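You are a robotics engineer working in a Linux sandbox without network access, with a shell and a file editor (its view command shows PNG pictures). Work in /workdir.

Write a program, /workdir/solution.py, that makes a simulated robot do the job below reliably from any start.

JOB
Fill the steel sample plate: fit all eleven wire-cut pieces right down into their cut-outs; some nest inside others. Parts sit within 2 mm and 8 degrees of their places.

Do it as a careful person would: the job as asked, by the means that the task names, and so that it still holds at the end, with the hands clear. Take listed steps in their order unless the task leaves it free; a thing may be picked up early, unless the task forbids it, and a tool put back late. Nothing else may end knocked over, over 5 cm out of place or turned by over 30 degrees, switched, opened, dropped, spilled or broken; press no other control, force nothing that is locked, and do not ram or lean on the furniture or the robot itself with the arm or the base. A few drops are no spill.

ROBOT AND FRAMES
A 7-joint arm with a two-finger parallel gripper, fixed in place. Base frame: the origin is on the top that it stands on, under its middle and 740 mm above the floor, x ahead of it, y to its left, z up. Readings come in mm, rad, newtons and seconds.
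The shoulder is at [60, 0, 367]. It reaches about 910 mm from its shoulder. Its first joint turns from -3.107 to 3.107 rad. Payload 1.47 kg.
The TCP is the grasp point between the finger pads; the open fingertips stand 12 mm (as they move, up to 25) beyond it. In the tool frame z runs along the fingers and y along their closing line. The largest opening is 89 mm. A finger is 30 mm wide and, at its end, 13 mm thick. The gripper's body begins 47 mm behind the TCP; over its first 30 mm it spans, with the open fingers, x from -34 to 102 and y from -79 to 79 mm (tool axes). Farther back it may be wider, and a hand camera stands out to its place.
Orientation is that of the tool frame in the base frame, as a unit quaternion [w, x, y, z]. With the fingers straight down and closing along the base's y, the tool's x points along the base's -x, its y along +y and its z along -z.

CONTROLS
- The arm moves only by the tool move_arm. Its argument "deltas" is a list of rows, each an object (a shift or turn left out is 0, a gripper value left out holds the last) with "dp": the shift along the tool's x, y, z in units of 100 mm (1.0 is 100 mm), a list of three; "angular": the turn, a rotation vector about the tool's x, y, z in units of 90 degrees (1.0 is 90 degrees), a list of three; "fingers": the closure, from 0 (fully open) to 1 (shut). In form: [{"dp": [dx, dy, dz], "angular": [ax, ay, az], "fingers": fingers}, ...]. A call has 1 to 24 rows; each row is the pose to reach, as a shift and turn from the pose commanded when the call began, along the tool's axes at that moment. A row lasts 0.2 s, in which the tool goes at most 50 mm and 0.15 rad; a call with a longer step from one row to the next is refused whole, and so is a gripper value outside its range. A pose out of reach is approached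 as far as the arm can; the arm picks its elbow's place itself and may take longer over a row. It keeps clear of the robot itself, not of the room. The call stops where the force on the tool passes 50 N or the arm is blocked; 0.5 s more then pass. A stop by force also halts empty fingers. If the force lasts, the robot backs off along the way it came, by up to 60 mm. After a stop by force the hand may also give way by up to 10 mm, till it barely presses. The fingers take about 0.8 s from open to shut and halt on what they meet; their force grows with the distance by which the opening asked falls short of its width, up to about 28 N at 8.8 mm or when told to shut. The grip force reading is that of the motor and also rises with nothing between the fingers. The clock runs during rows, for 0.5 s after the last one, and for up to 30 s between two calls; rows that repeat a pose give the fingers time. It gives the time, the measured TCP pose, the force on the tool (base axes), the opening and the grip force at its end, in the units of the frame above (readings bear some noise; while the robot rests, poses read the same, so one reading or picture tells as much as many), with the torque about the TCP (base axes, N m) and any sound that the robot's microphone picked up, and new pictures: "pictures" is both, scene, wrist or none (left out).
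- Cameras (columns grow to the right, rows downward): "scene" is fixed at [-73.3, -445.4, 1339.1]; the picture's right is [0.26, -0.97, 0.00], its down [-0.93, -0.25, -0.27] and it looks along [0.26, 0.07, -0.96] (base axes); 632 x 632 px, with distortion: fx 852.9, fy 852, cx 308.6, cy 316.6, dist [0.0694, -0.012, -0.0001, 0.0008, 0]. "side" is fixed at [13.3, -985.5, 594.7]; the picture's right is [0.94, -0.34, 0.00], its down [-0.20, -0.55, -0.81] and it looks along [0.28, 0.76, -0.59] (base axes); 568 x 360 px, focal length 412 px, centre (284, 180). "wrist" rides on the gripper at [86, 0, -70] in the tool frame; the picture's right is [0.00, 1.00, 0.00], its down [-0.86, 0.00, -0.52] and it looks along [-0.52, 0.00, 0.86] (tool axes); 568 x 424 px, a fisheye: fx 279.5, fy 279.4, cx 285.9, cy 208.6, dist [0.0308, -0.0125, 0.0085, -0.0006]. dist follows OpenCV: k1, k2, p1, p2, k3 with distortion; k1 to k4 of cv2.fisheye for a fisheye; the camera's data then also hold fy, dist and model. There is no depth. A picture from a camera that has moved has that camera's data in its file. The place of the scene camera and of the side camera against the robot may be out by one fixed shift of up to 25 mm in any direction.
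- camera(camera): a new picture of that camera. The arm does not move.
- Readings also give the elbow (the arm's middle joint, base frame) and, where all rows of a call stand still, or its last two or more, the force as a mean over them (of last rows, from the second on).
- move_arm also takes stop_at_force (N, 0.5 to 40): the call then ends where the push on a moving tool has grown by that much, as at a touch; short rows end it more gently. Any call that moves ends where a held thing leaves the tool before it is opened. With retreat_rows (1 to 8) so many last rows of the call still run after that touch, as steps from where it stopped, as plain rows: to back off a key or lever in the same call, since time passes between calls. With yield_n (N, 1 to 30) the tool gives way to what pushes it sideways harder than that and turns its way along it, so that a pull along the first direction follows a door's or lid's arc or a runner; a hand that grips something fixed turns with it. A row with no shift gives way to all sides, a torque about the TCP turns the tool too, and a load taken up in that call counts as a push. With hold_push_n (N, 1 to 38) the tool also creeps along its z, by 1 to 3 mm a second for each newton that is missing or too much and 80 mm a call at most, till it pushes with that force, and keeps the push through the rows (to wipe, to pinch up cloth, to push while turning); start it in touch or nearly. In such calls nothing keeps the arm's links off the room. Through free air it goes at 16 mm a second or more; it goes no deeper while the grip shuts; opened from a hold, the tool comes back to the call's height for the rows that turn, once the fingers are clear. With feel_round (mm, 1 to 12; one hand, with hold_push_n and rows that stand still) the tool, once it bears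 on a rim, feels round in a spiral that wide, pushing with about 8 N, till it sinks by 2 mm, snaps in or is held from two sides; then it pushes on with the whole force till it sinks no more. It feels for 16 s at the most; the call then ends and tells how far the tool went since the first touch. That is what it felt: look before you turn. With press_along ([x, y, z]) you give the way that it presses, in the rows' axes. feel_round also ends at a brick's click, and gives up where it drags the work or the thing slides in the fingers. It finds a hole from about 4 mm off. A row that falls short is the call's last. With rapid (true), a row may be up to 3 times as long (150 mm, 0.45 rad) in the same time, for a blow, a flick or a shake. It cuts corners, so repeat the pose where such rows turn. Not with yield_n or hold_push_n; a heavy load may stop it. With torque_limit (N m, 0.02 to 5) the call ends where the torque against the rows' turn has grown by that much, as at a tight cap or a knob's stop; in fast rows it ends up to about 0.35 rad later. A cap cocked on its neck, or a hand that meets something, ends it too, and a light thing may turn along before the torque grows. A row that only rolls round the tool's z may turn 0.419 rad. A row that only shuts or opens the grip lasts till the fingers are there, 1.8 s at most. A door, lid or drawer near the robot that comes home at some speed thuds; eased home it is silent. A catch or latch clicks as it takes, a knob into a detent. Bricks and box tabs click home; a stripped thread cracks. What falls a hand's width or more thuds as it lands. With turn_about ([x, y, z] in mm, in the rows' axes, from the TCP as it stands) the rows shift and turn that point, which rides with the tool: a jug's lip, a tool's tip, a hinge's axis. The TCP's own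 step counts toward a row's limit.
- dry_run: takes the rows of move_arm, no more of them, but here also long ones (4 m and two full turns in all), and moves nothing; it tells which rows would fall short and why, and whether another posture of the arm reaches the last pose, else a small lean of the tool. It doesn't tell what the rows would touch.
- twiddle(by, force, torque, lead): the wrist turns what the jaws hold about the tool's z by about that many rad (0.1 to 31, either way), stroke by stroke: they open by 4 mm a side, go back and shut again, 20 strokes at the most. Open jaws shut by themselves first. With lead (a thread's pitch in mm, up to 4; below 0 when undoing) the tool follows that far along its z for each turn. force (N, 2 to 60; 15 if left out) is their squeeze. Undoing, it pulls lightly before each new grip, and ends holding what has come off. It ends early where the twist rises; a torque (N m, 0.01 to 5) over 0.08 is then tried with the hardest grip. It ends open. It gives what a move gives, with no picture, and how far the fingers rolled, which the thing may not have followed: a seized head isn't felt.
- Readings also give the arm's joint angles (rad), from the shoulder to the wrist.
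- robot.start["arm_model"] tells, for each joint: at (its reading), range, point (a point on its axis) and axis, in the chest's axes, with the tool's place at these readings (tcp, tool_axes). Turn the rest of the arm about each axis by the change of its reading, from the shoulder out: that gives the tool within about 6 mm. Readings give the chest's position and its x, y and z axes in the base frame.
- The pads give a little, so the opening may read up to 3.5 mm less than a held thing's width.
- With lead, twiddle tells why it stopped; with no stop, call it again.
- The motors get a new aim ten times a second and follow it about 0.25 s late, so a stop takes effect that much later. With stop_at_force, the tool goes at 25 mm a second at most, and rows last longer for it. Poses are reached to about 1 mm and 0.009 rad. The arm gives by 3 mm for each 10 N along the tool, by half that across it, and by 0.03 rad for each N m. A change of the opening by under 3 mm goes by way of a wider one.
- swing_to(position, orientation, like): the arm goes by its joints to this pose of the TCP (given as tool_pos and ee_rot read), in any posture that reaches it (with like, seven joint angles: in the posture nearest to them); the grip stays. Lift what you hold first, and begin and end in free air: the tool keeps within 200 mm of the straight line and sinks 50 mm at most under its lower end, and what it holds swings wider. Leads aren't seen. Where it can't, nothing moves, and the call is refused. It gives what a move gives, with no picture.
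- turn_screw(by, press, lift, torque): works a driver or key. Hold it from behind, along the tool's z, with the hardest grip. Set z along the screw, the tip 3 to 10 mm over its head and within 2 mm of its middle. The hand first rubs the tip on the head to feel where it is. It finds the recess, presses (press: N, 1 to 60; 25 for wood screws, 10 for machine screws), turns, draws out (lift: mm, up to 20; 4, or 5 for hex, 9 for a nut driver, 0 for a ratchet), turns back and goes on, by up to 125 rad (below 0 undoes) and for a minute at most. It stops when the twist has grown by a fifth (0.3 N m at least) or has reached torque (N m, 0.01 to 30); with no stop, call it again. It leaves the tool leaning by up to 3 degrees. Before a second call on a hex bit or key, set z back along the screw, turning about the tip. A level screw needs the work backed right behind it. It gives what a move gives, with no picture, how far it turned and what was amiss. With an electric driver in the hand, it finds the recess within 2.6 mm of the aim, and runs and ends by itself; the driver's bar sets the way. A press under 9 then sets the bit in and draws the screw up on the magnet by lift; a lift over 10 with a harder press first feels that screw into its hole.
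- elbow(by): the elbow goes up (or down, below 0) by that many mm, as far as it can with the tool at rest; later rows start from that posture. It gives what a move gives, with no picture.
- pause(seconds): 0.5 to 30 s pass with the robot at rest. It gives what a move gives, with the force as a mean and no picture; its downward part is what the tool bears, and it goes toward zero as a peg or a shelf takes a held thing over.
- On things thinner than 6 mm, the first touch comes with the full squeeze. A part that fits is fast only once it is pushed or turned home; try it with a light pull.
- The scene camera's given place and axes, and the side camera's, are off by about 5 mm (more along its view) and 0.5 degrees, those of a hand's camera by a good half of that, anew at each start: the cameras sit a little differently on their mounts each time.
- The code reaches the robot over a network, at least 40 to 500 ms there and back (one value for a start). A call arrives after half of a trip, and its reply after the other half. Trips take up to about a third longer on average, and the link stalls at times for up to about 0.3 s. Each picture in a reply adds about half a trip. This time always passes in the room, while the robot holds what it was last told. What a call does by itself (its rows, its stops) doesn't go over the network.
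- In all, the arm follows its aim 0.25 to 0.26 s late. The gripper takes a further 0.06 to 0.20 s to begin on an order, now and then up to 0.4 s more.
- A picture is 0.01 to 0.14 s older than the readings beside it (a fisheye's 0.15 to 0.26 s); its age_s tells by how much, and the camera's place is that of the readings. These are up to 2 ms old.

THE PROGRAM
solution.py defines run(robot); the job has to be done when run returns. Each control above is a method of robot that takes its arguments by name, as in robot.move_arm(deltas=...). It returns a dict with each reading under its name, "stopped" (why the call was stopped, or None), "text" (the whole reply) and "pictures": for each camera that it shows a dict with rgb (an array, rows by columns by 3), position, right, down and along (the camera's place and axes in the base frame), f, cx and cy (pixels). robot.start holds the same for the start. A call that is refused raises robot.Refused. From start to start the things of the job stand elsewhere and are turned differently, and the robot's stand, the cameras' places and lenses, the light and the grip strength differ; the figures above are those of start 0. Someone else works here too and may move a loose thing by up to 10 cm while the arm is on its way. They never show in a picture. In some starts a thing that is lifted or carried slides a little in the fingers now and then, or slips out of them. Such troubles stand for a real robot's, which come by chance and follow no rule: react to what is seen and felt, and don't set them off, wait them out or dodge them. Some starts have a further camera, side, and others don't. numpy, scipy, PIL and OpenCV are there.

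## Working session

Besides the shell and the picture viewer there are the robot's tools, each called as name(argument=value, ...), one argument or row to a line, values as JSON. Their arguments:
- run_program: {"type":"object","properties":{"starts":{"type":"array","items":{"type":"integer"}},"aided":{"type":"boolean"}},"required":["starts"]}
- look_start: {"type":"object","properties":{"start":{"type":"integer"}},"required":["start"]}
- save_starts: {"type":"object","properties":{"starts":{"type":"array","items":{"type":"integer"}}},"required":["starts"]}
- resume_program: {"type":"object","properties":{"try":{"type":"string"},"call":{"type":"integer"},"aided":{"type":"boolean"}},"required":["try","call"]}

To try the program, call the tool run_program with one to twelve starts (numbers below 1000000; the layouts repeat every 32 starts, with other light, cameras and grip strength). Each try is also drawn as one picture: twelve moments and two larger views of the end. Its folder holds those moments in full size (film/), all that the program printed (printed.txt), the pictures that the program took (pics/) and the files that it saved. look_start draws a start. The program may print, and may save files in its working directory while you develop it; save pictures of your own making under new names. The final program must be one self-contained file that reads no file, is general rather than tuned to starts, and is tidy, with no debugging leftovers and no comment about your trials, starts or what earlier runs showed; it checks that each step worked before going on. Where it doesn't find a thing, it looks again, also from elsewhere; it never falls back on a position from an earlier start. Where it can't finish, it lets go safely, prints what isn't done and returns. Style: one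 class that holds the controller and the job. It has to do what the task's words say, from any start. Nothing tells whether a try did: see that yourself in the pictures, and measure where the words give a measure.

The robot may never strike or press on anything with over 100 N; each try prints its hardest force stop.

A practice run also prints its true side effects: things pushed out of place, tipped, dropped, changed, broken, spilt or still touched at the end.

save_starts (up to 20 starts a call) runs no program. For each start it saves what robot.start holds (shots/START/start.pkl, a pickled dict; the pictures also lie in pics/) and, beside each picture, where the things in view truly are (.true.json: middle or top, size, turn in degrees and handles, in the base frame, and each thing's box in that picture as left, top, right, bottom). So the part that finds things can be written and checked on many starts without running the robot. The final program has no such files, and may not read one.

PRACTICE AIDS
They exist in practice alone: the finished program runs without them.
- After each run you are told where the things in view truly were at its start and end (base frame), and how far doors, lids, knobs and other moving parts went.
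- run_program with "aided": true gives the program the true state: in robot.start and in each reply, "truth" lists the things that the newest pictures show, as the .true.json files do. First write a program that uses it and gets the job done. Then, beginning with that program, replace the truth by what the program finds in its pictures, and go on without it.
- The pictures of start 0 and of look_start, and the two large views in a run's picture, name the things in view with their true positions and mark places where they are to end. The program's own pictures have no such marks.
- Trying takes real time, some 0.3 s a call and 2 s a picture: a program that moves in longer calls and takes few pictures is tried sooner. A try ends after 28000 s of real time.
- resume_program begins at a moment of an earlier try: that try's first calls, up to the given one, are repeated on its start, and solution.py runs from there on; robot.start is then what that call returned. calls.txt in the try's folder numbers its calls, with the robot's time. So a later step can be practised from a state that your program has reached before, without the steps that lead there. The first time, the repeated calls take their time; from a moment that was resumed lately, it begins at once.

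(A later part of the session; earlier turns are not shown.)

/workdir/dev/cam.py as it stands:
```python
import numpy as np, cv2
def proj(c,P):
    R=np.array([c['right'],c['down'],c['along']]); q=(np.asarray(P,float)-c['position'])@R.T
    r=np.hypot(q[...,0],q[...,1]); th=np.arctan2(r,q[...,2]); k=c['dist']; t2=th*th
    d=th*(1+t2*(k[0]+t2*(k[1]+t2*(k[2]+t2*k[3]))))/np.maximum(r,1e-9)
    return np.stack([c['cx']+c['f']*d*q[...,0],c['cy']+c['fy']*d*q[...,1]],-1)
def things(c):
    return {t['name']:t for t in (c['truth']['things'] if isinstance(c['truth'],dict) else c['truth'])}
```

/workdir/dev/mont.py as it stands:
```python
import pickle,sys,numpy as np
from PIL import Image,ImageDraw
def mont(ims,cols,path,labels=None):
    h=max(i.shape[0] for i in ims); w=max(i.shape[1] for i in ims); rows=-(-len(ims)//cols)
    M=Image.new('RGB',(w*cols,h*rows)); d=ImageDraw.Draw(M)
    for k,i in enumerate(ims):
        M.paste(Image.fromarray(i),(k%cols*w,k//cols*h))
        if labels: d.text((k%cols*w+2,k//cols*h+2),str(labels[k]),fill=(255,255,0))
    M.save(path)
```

View /workdir/pics/a.png

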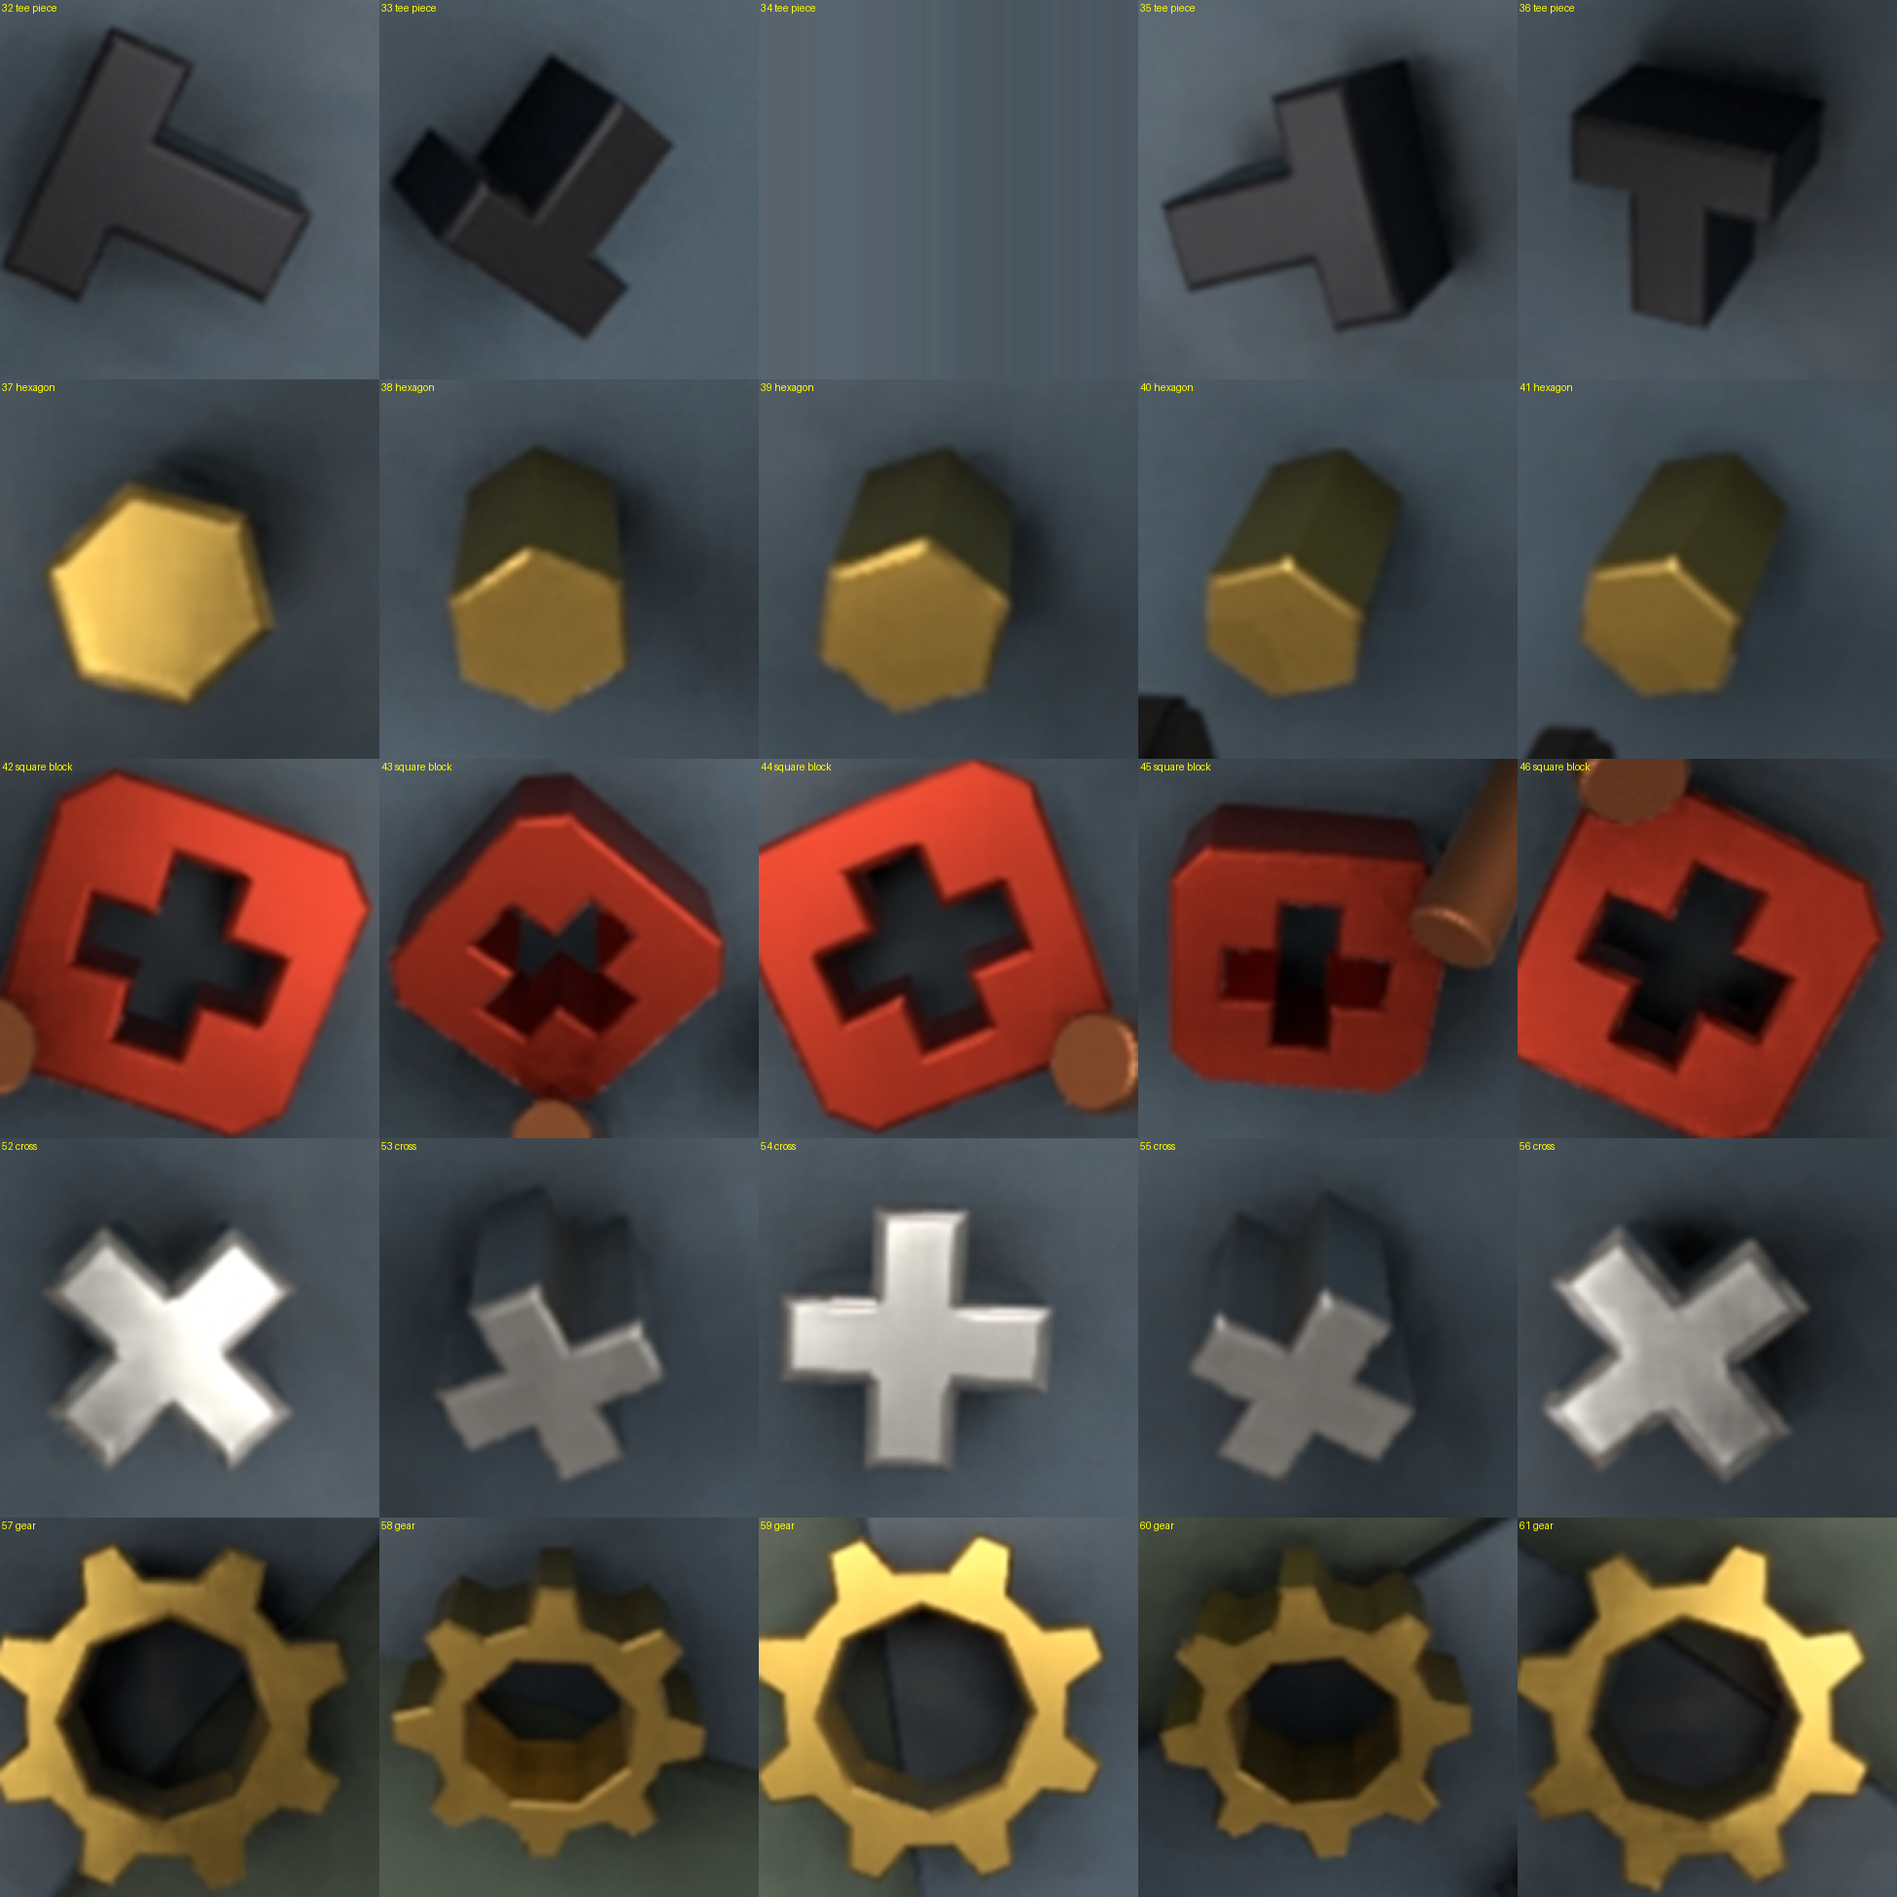

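View /workdir/pics/b.png

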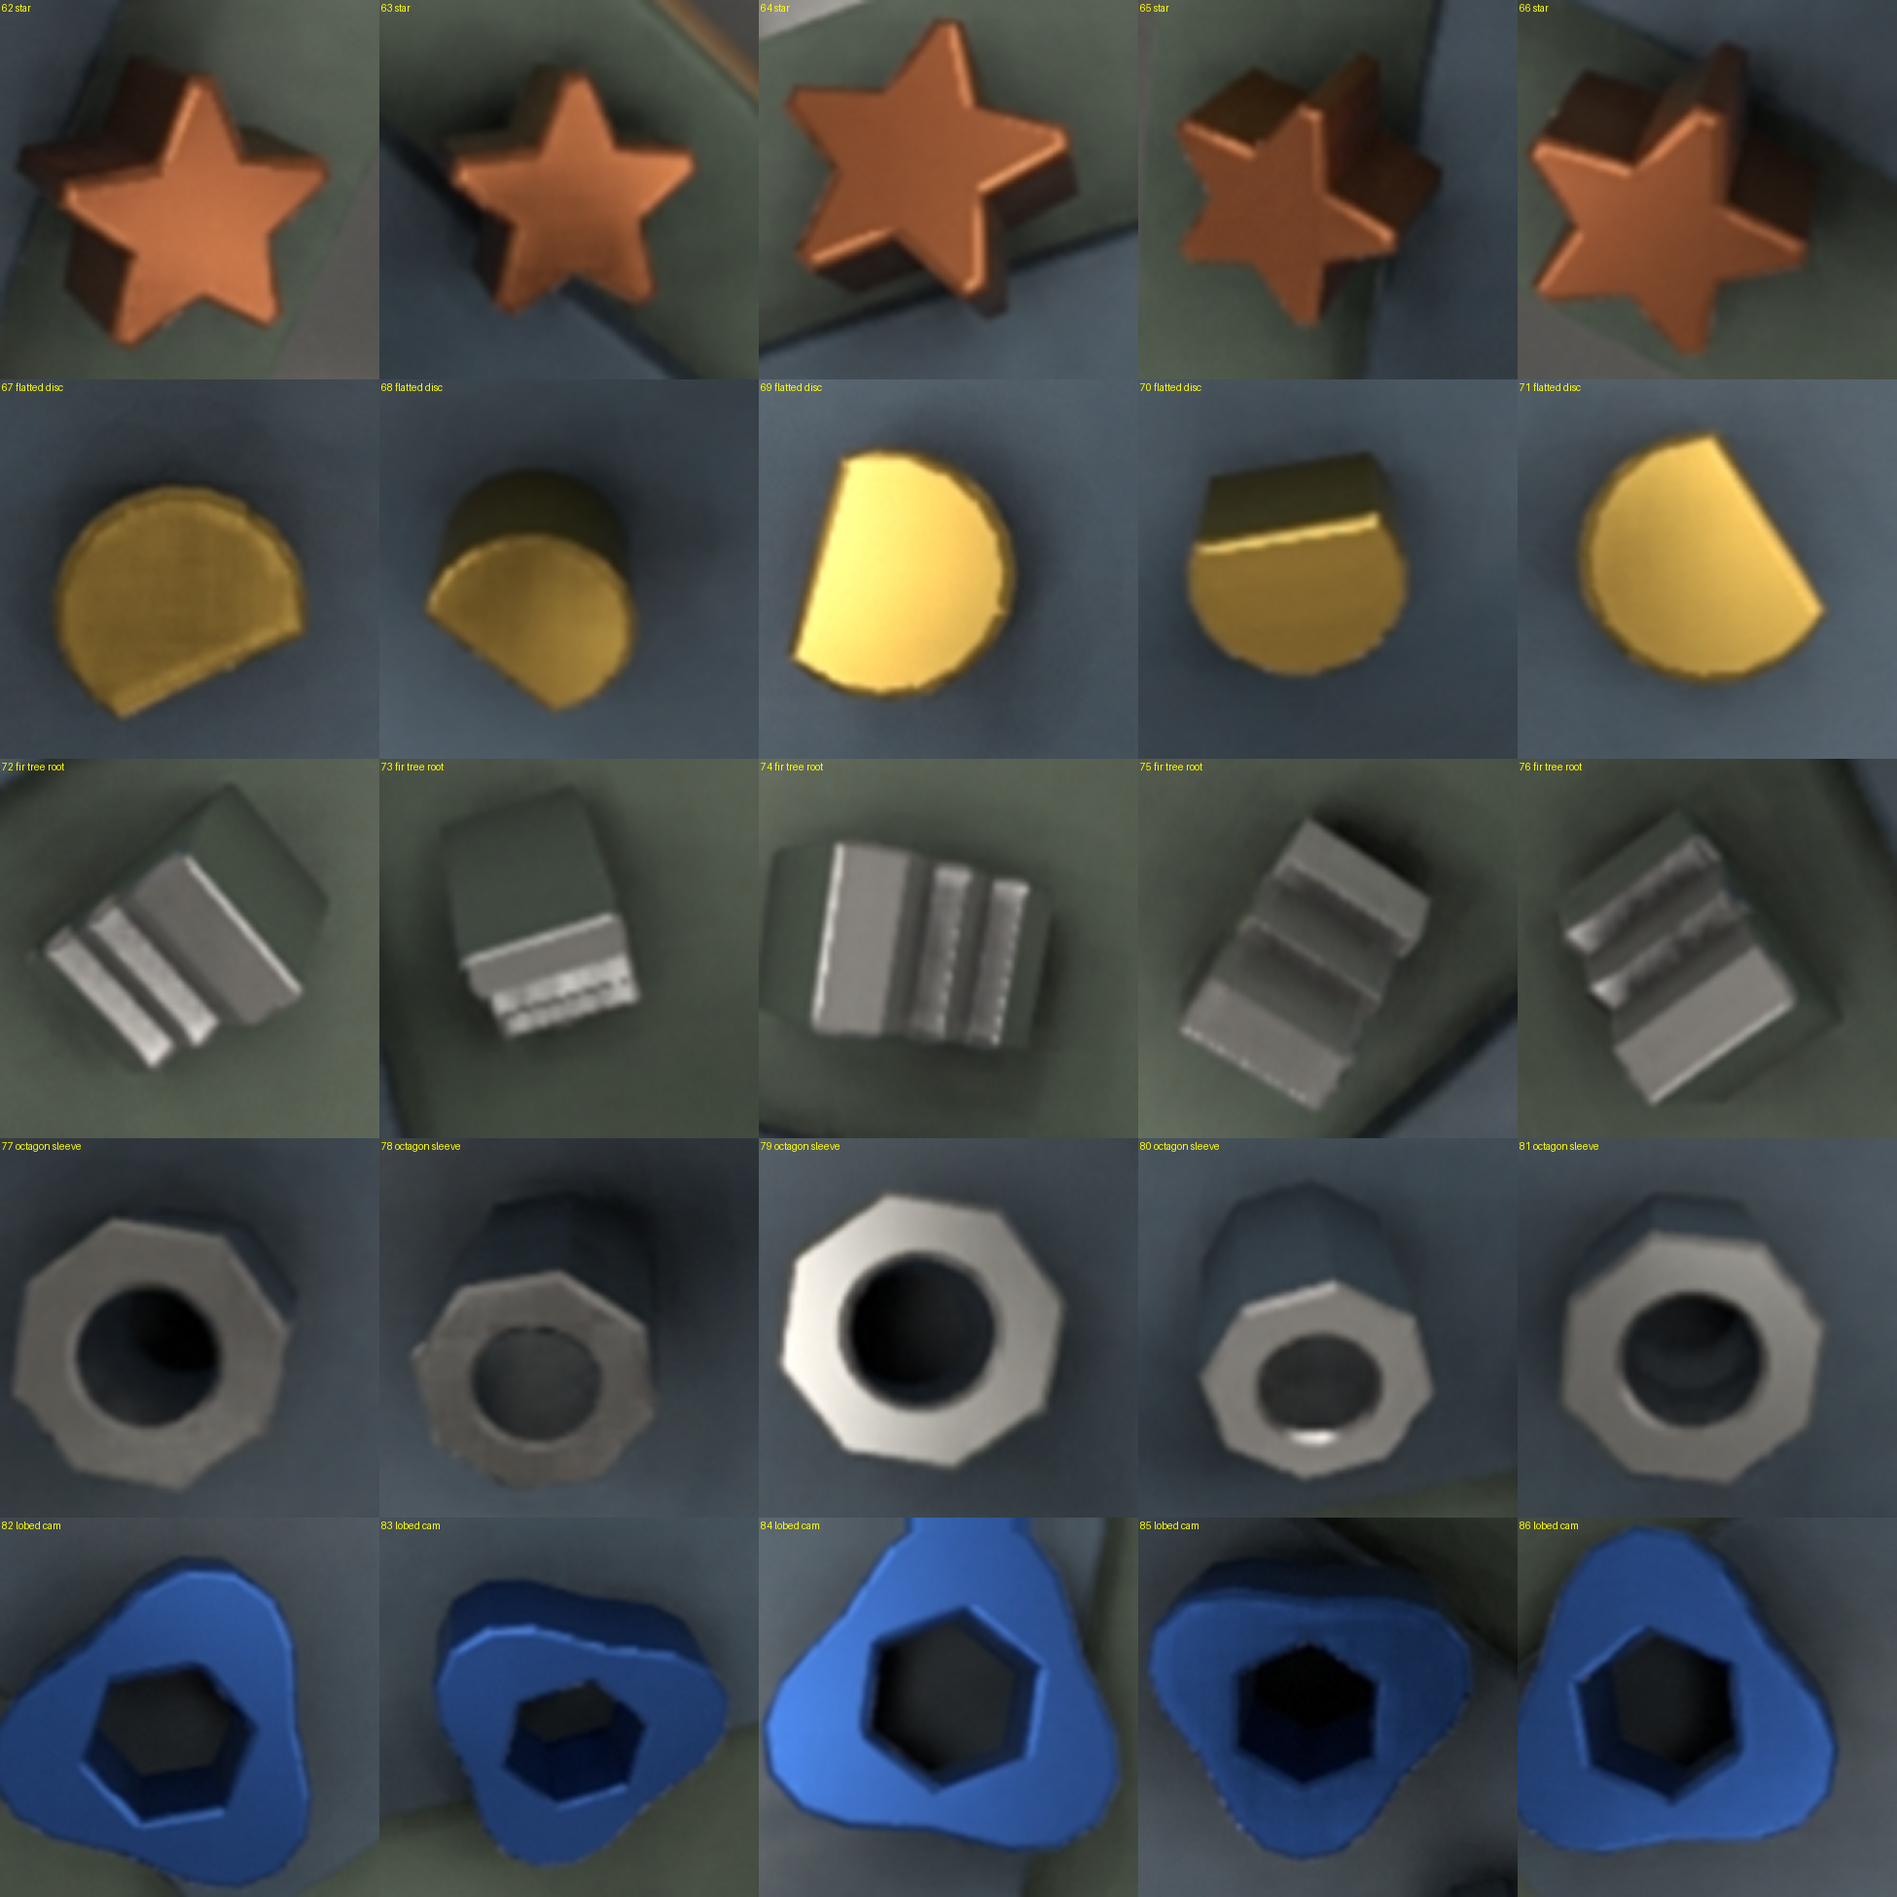

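```bash
cd /workdir; cat > dev/ortho.py <<'E'
import pickle,sys,cv2,numpy as np
sys.path.insert(0,'dev')
from mont import *
from cam import *
from scipy.spatial.transform import Rotation as Rot
from scipy.optimize import least_squares
from scipy.ndimage import map_coordinates, gaussian_filter
L=pickle.load(open('runs/005_start0/log.pkl','rb'))
def fix(w,x):
    R=np.array([w['right'],w['down'],w['along']]).T; u,_,v=np.linalg.svd(R); R=u@v
    R2=R@Rot.from_rotvec(x[3:6]).as_matrix(); d=dict(w); d['position']=w['position']+R@x[:3]; d['right'],d['down'],d['along']=R2.T; return d
if __name__=='__main__':
    # mount regression
    A=[];B=[]
    for c in L:
        r=c['prev']; w=c['pictures']['wrist']; q=r['ee_rot']; R=Rot.from_quat(q[1:]+q[:1]).as_matrix()
        A.append(R.T@(w['position']-r['tool_pos'])); B.append(Rot.from_matrix(R.T@np.array([w['right'],w['down'],w['along']]).T).as_rotvec())
    print(np.mean(A,0),np.std(A,0),np.mean(B,0),np.std(B,0)); print(Rot.from_rotvec(np.mean(B,0)).as_matrix().round(4))
    V=[c['pictures']['wrist'] for c in L[:32]]
    gx,gy=np.meshgrid(np.arange(275,396,0.8),np.arange(-432,-228,0.8)); G=np.stack([gx,gy,gx*0+28],-1).reshape(-1,3)
    def feat(w,s):
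        g=w['rgb'].astype(np.float32).mean(2); b=1/(1+np.exp(-(g-72)/6)); return gaussian_filter(b,s)
    x=np.zeros(6)
    for s in (4,2,1):
        F=[feat(w,s) for w in V]
        M=[]
        for w in V:
            u=proj(fix(w,x),G); M.append((u[:,0]>70)&(u[:,0]<500)&(u[:,1]>12)&(u[:,1]<245))
        M=np.array(M)
        def res(x):
            S=np.array([map_coordinates(f,proj(fix(w,x),G).T[::-1],order=1) for f,w in zip(F,V)])
            m=(S*M).sum(0)/np.maximum(M.sum(0),1); return (S-m)[M]
        r=least_squares(res,x,x_scale=[1,1,1,.01,.01,.01],diff_step=None,max_nfev=10,jac=lambda x:np.stack([(res(x+np.eye(6)[i]*h)-res(x-np.eye(6)[i]*h))/2/h for i,h in enumerate([.2]*3+[.002]*3)],1)); x=r.x; print(s,x,r.cost)
    np.save('dev/x0.npy',x)
    k=8
    a,b=np.meshgrid(np.arange(-112,112,1/k),np.arange(70,-70,-1/k)) # plate frame: a along base y, b along -x
    G=np.stack([335-b,-330+a,a*0+28],-1)
    acc=0;ws=0
    for w in V:
        w=fix(w,x); u=proj(w,G).astype(np.float32); d=G-w['position']; n=np.linalg.norm(d,axis=-1)
        wt=((u[...,0]>70)&(u[...,0]<500)&(u[...,1]>5)&(u[...,1]<245))*(-d[...,2]/n)**8*(100/n)**4
        acc=acc+cv2.remap(w['rgb'],u[...,0],u[...,1],cv2.INTER_CUBIC)*wt[...,None]; ws=ws+wt
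    im=(acc/ws[...,None]); im=(255*(np.clip(im,0,255)/255)**0.7).astype(np.uint8)
    cv2.imwrite('pics/ortho.png',im[...,::-1])
E
time python3 dev/ortho.py
```

```text
[ 86.35398063  -0.12184736 -70.50638867] [0.57536776 0.58865843 0.16675256] [-0.42580938 -0.42575328  1.52901223] [0.00109723 0.00085397 0.00080613]
[[-4.00e-04 -8.56e-01 -5.17e-01]
 [ 1.00e+00 -5.00e-04 -1.00e-04]
 [-2.00e-04 -5.17e-01  8.56e-01]]
4 [ 2.69617652e+00  5.89060653e-01 -7.86784593e-01  2.30037458e-03
 -2.31445448e-04  6.14946807e-03] 1954.6048595826921
2 [ 2.71194554e+00  5.94599218e-01 -7.92734451e-01  2.24683522e-03
 -2.87314976e-04  6.07062393e-03] 1962.1405764010274
1 [ 2.72637488e+00  5.95798610e-01 -8.01257386e-01  2.21022824e-03
 -3.46308575e-04  6.02510948e-03] 2071.8191768993474
real	1m31.648s
user	1m35.891s
sys	0m4.667s
```

View /workdir/pics/ortho.png

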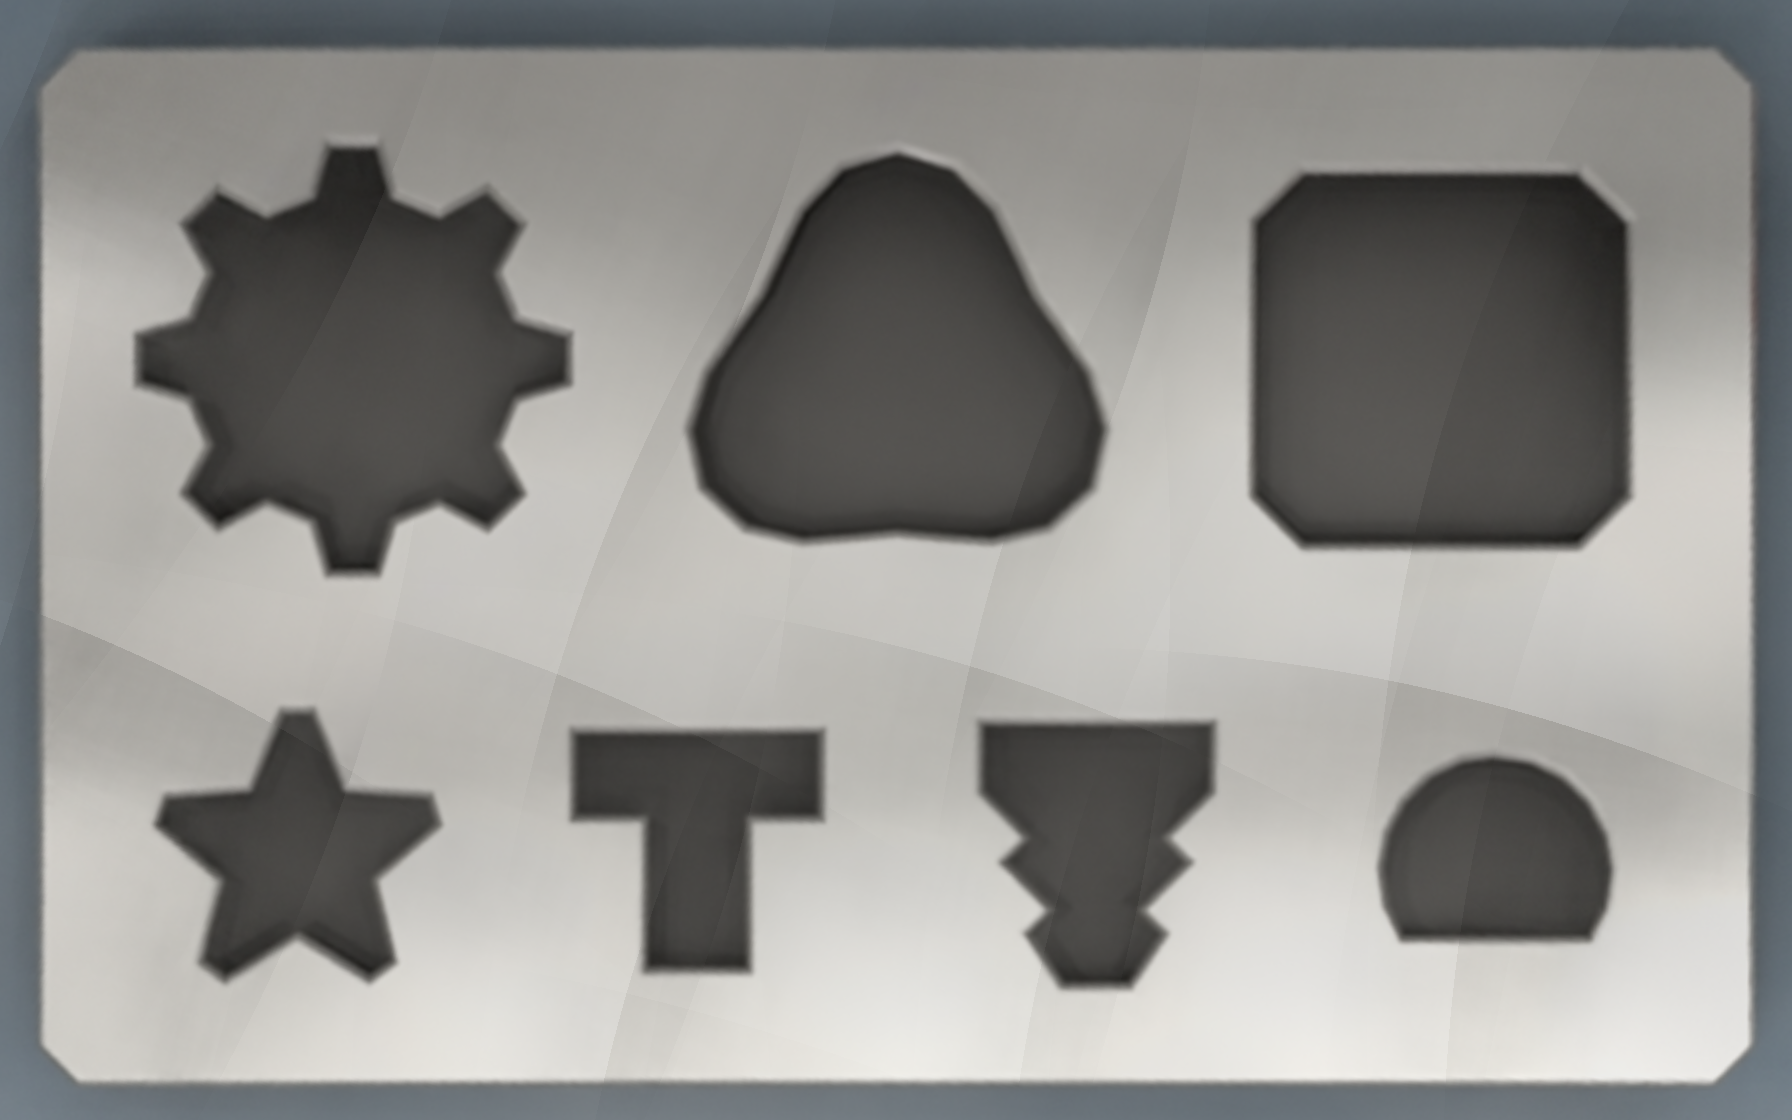

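```bash
cd /workdir; python3 -c "import matplotlib; print(matplotlib.__version__)"; python3 -c "import numba" ; which gcc g++ cc; cat > dev/prof.py <<'E'
from ortho import *
x=np.load('dev/x0.npy')
D=[]
for c in L:
    r=c['prev']; w=c['pictures']['wrist']; q=r['ee_rot']; R=Rot.from_quat(q[1:]+q[:1]).as_matrix()
    Rc=np.array([w['right'],w['down'],w['along']]).T; Rt=Rc@np.array([[0,-.856,-.517],[1,0,0],[0,-.517,.856]]).T
    D.append((Rt,w['position']-r['tool_pos']))
A=np.concatenate([np.hstack([R,np.eye(3)[:,:2]]) for R,_ in D]); b=np.concatenate([d for _,d in D])
s=np.linalg.lstsq(A,b,rcond=None)[0]; print(s,(A@s-b).reshape(-1,3).std(0))
print((A@s-b).reshape(-1,3)[:12].round(2))
V=[fix(c['pictures']['wrist'],x) for c in L[:32]]
np.set_printoptions(linewidth=250)
t=np.arange(-2.4,2.5,0.2); print(' '*22,np.round(t*10).astype(int))
def prof(p0,p1,n,name):
    for i,w in enumerate(V):
        s=np.linspace(0,1,30)[:,None,None]; q=np.array(p0)+(np.array(p1)-p0)*s+np.array(n)*t[None,:,None]
        G=np.stack([335-q[...,1],-330+q[...,0],q[...,0]*0+28],-1); u=proj(w,G); d=w['position']-G[15,12]
        if u[...,1].min()<3 or u[...,1].max()>245 or np.linalg.norm(d)>112: continue
        nb=np.array([-n[1],n[0],0]); ang=np.degrees(np.arctan2(d@nb,d[2]))
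        p=map_coordinates(w['rgb'].astype(float).mean(2),[u[...,1],u[...,0]],order=3).mean(0)
        print('%s %2d ang %4.0f d %3.0f'%(name,i,ang,np.linalg.norm(d)),np.round(p).astype(int))
prof((58,48),(78,48),(0,1),'sqT'); prof((58,2),(78,2),(0,-1),'sqB'); prof((45,15),(45,35),(-1,0),'sqL'); prof((91,15),(91,35),(1,0),'sqR')
E
python3 dev/prof.py
```

```text
[ 8.62640499e+01 -5.23479783e-02 -7.05017748e+01  7.96370001e-01
  1.31131556e-01] [0.15039894 0.12829932 0.14971031]
[[-0.23  0.15 -0.06]
 [-0.14  0.15 -0.08]
 [-0.08 -0.09  0.2 ]
 [-0.21 -0.1  -0.06]
 [ 0.08 -0.19 -0.02]
 [-0.04  0.02  0.2 ]
 [-0.14  0.02 -0.16]
 [ 0.09  0.23  0.11]
 [ 0.05 -0.05  0.14]
 [ 0.24 -0.05  0.31]
 [ 0.01 -0.06  0.14]
 [ 0.35 -0.08 -0.1 ]]
                       [-24 -22 -20 -18 -16 -14 -12 -10  -8  -6  -4  -2   0   2   4   6   8  10  12  14  16  18  20  22  24]
sqT 14 ang  -17 d 105 [ 32  30  26  22  20  19  19  19  19  20  19  18  18  27  48  77 104 121 126 127 129 133 136 138 138]
sqT 17 ang   -6 d 101 [ 29  28  28  28  28  27  27  27  26  24  21  20  24  38  58  76  87  93  99 107 114 117 118 117 117]
sqT 18 ang  -25 d 110 [ 17  17  17  17  17  17  17  16  15  13  16  25  45  72 102 130 151 162 163 157 146 133 121 114 111]
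sqT 19 ang  -16 d 108 [ 15  15  14  13  12  12  11  11  11  10   9   9  18  36  62  90 115 130 136 132 121 108  97  90  88]
sqB 17 ang  -20 d 107 [  5   3   3   4   4   5   5   4   4   5  14  30  51  71  85  93 104 124 149 172 188 196 197 197 195]
sqB 18 ang    0 d 100 [ 52  51  48  45  43  40  38  36  34  31  31  38  49  62  81 112 155 195 218 225 225 225 225 225 226]
sqB 19 ang  -10 d 106 [ 39  39  37  34  28  20  11   4   2   8  21  38  55  69  82 103 133 166 191 202 204 203 202 202 202]
sqB 26 ang   23 d 110 [ 28  27  27  27  27  27  26  26  26  26  28  37  51  71  92 109 119 122 122 122 122 122 122 123 123]
sqB 29 ang   18 d 105 [ 27  27  27  26  26  27  26  26  24  24  27  36  51  69  88 106 119 124 125 125 125 125 125 125 125]
sqL 14 ang   -3 d  99 [ 53  52  52  51  50  49  48  48  47  46  42  34  32  42  59  75  89 111 142 170 185 189 189 188 188]
sqL 15 ang   16 d 107 [ 42  42  41  41  41  41  41  41  40  40  40  41  47  60  82 109 133 149 155 156 156 155 155 154 154]
sqL 16 ang   23 d 109 [15 14 14 14 13 13 12 12 11 12 14 20 30 42 55 67 76 81 82 82 82 82 81 81 81]
sqL 17 ang   -4 d 100 [ 68  67  65  64  63  63  62  61  58  47  36  37  51  67  83 114 162 210 238 245 244 243 243 243 243]
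sqL 18 ang  -13 d 105 [ 28  27  24  19  12   7   5   4   3   5  14  31  53  73  86  94 102 115 131 144 151 153 152 152 151]
sqR 17 ang  -22 d 108 [ 9  9 10 10 10  9  9  9  9  8  7 10 18 32 49 66 79 86 88 88 88 87 86 86 86]
sqR 18 ang  -13 d 105 [ 29  28  27  26  23  19  17  16  15  14  13  15  22  37  55  73  84  92 104 120 136 148 153 154 153]
sqR 19 ang    5 d 100 [ 49  49  48  48  48  48  47  47  47  47  47  47  46  47  51  65  93 128 158 173 176 175 174 173 173]Traceback (most recent call last):
  File "<string>", line 1, in <module>
    import matplotlib; print(matplotlib.__version__)
    ^^^^^^^^^^^^^^^^^
ModuleNotFoundError: No module named 'matplotlib'
Traceback (most recent call last):
  File "<string>", line 1, in <module>
    import numba
ModuleNotFoundError: No module named 'numba'
which: no gcc in (/usr/local/sbin:/usr/local/bin:/usr/sbin:/usr/bin:/sbin:/bin)
which: no g++ in (/usr/local/sbin:/usr/local/bin:/usr/sbin:/usr/bin:/sbin:/bin)
which: no cc in (/usr/local/sbin:/usr/local/bin:/usr/sbin:/usr/bin:/sbin:/bin)
```

```bash
cd /workdir; cat > dev/ortho2.py <<'E'
from ortho import *
x=np.load('dev/x0.npy')
k=10; ims=[];lab=[]
for i in (32,37,44,54,59,69,79,82,46,52,71,86):
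    c=L[i]; T=things(c)[c['tag']]; w=fix(c['pictures']['wrist'],x)
    a,b=np.meshgrid(np.arange(-30,30,1/k),np.arange(30,-30,-1/k)); y=np.radians(T['yaw'])
    G=np.stack([T['centre'][0]+a*np.cos(y)-b*np.sin(y),T['centre'][1]+a*np.sin(y)+b*np.cos(y),a*0+T['foot_top_z'][1]],-1)
    u=proj(w,G).astype(np.float32); im=cv2.remap(w['rgb'],u[...,0],u[...,1],cv2.INTER_CUBIC)
    im=(255*(im/255)**0.7).astype(np.uint8); im[::50,::50]=255; im[1::50,::50]=255; im[::50,1::50]=255
    ims.append(im); lab.append(f"{i} {c['tag']} {T['yaw']}")
mont(ims,4,'pics/a.png',lab)
im=Image.open('pics/a.png'); im.resize((1800,1350)).save('pics/a.png')
E
python3 dev/ortho2.py
```

```text
(no output)
```

View /workdir/pics/a.png

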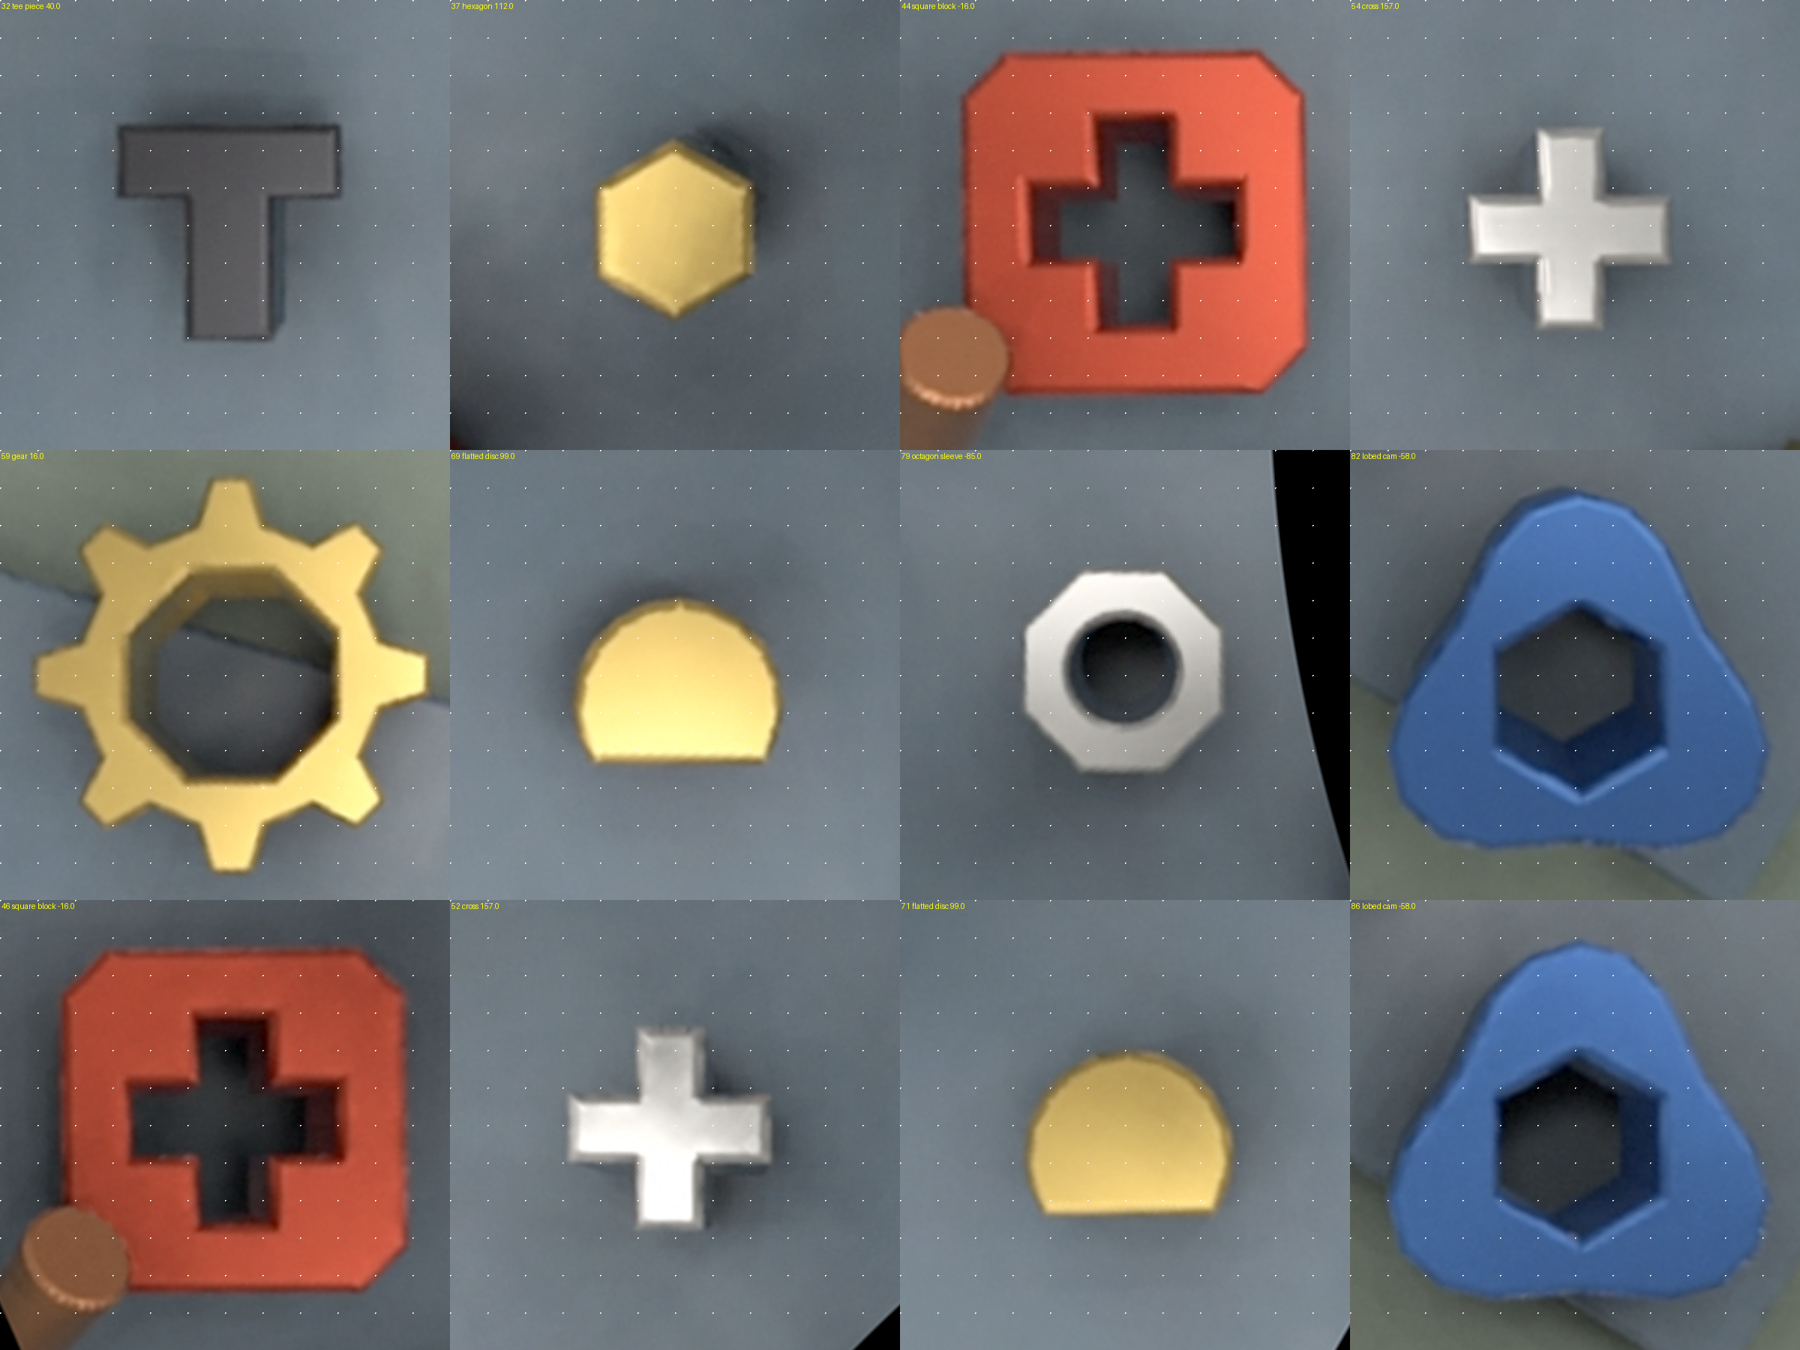

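```bash
cd /workdir; cat > dev/poly.py <<'E'
import cv2,numpy as np
from scipy.ndimage import map_coordinates,gaussian_filter
np.set_printoptions(precision=2,suppress=True,linewidth=200)
im=cv2.imread('pics/ortho.png').astype(float).mean(2)
def mm(p): p=np.array(p,float); return np.stack([p[:,0]/8-112,70-p[:,1]/8],1)
def refine(V,off):
    for it in range(4):
        lines=[]
        A=np.sum(V[:,0]*np.roll(V[:,1],-1)-V[:,1]*np.roll(V[:,0],-1))
        for a,b in zip(V,np.roll(V,-1,0)):
            l=np.linalg.norm(b-a); d=(b-a)/l; n=np.array([d[1],-d[0]])*np.sign(A)
            s=np.linspace(min(1.0,l*.3),l-min(1.0,l*.3),20); t=np.arange(-1.5,1.51,0.05)
            q=a+s[:,None,None]*d+t[None,:,None]*n
            p=map_coordinates(im,[(70-q[...,1])*8,(q[...,0]+112)*8],order=1)
            g=np.maximum(np.gradient(p,axis=1),0)**2; e=(g*t).sum(1)/g.sum(1)
            k=np.polyfit(s,e,1); lines.append((a+k[1]*n,d+k[0]*n,n))
        def inter(off):
            out=[]
            for (p,d,n),(q,e,m) in zip(lines[-1:]+lines[:-1],lines):
                s=np.linalg.solve(np.array([d,-e]).T,q+off*m-p-off*n); out.append(p+off*n+s[0]*d)
            return np.array(out)
        V=inter(0)
    return inter(off)
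S={'star':((-75,-37),[(280,709),(317,709),(345,790),(434,793),(443,826),(378,880),(397,963),(370,983),(298,937),(225,983),(198,963),(220,880),(154,826),(163,793),(250,790)]),
'tee':((-25,-37),[(571,730),(825,730),(825,820),(752,820),(752,973),(643,973),(643,820),(571,820)]),
'fir':((25,-37),[(979,721),(1217,721),(1217,794),(1168,838),(1194,862),(1144,910),(1169,935),(1133,989),(1060,989),(1024,935),(1047,910),(999,862),(1026,838),(979,794)]),
'sq':((68,25),[(1302,173),(1580,173),(1630,222),(1631,497),(1581,548),(1302,548),(1252,497),(1252,221)]),
'cam':((0,23),[(898,152),(953,170),(995,212),(1035,295),(1088,375),(1106,430),(1095,490),(1052,527),(992,542),(898,535),(804,542),(744,527),(701,490),(689,430),(708,375),(762,297),(801,212),(843,170)])}
g=[]
for k in range(8):
    c,s=np.cos(k*np.pi/4),np.sin(k*np.pi/4)
    for x,y in [(20.2,-4.9),(27.3,-3.3),(27.3,3.3),(20.2,4.9)]: g.append(((c*x-s*y-68+112)*8,(70-25-(s*x+c*y))*8))
S['gear']=((-68,25),g)
for n,(c,p) in S.items():
    V=refine(mm(p),-0.8)-c; print(n,'bbox',V.min(0),V.max(0),'size',np.ptp(V,axis=0),'mean',V.mean(0))
    if n in('gear','star','cam'):
        V=V-V.mean(0); print(np.hypot(*V.T)); print(np.degrees(np.arctan2(V[:,1],V[:,0])))
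    else: print(V.T)
# disc
th=np.radians(np.arange(-30,211,5)); t=np.arange(12,17,.05)
q=np.array([75,-39])+t[None,:,None]*np.stack([np.cos(th),np.sin(th)],1)[:,None]
p=map_coordinates(im,[(70-q[...,1])*8,(q[...,0]+112)*8],order=1); g=np.maximum(np.gradient(p,axis=1),0)**2; e=(g*t).sum(1)/g.sum(1)
print('disc',np.linalg.lstsq(np.stack([np.cos(th),np.sin(th),th*0+1],1),e,rcond=None)[0]); print(e)
t=np.arange(-50,-45,.05); p=map_coordinates(im,[(70-t)*8,t*0+(75+112)*8],order=1); g=np.gradient(p)**2; print('flat',(g*t).sum()/g.sum())
E
python3 dev/poly.py
```

```text
star bbox [-16.78 -14.67] [17.21 17.45] size [33.98 32.12] mean [0.19 0.14]
[17.38 17.38  9.14 17.51 17.49  9.37 17.36 17.29  9.28 17.36 17.39  9.34 17.41 17.43  9.14]
[  95.03   84.95   53.24   22.85   13.37  -17.23  -48.77  -58.91  -90.09 -121.57 -131.16 -161.79  166.98  157.49  126.68]
tee bbox [-14.81 -13.67] [15.08 14.97] size [29.89 28.64] mean [0.1  2.99]
[[-14.77  15.08  14.98   5.96   6.03  -5.85  -5.77 -14.81]
 [ 14.81  14.97   5.36   5.36 -13.67 -13.58   5.39   5.31]]
fir bbox [-13.82 -15.61] [13.99 15.97] size [27.81 31.58] mean [-0.01 -0.94]
[[-13.73  13.99  13.83   7.85  10.87   4.84   7.91   3.93  -3.98  -8.04  -4.98 -10.91  -7.91 -13.82]
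 [ 15.84  15.97   8.27   2.31  -0.79  -6.72  -9.82 -15.56 -15.61  -9.82  -6.78  -0.82   2.23   8.21]]
sq bbox [-22.95 -22.66] [23.08 22.59] size [46.03 45.24] mean [-0.02  0.03]
[[-16.84  16.72  22.59  23.08  16.95 -17.07 -22.95 -22.63]
 [ 22.59  22.54  16.82 -16.71 -22.66 -22.6  -16.7   16.95]]
cam bbox [-25.19 -19.95] [25.48 27.14] size [50.67 47.09] mean [0.09 0.07]
[27.07 25.9  23.09 19.15 23.14 26.22 27.42 26.12 23.12 19.09 23.19 26.22 27.46 26.17 23.22 18.93 23.02 25.96]
[  89.74   75.44   60.15   29.93    0.75  -14.47  -29.74  -44.66  -59.95  -90.72 -120.27 -135.53 -150.36 -164.99 -179.85  151.03  119.29  104.23]
gear bbox [-26.36 -25.95] [26.47 25.86] size [52.83 51.81] mean [0.07 0.05]
[20.43 26.44 26.52 20.48 20.51 26.11 26.12 20.02 20.   25.88 25.93 19.97 20.17 26.21 26.36 20.47 20.46 26.56 26.41 20.52 20.39 26.23 26.19 20.11 20.16 26.13 26.05 20.28 20.37 26.33 26.48 20.44]
[ -12.33   -5.42    5.42   11.99   32.36   39.16   50.61   57.57   77.58   84.58   95.55  102.68  122.92  129.84  140.71  147.67  167.16  174.21 -174.92 -168.29 -147.78 -141.1  -129.79 -122.47
 -103.16  -95.77  -83.98  -76.53  -57.48  -50.41  -38.97  -31.35]
disc [-0.15 -0.06 14.51]
[14.3  14.33 14.48 14.42 14.39 14.38 14.48 14.41 14.4  14.41 14.47 14.32 14.3  14.41 14.42 14.3  14.38 14.45 14.34 14.27 14.36 14.33 14.26 14.26 14.42 14.44 14.44 14.57 14.6  14.55 14.6  14.7  14.64
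 14.62 14.61 14.68 14.62 14.65 14.74 14.63 14.61 14.73 14.72 14.62 14.59 14.72 14.64 14.57 14.56]
flat -47.49208221058348
```

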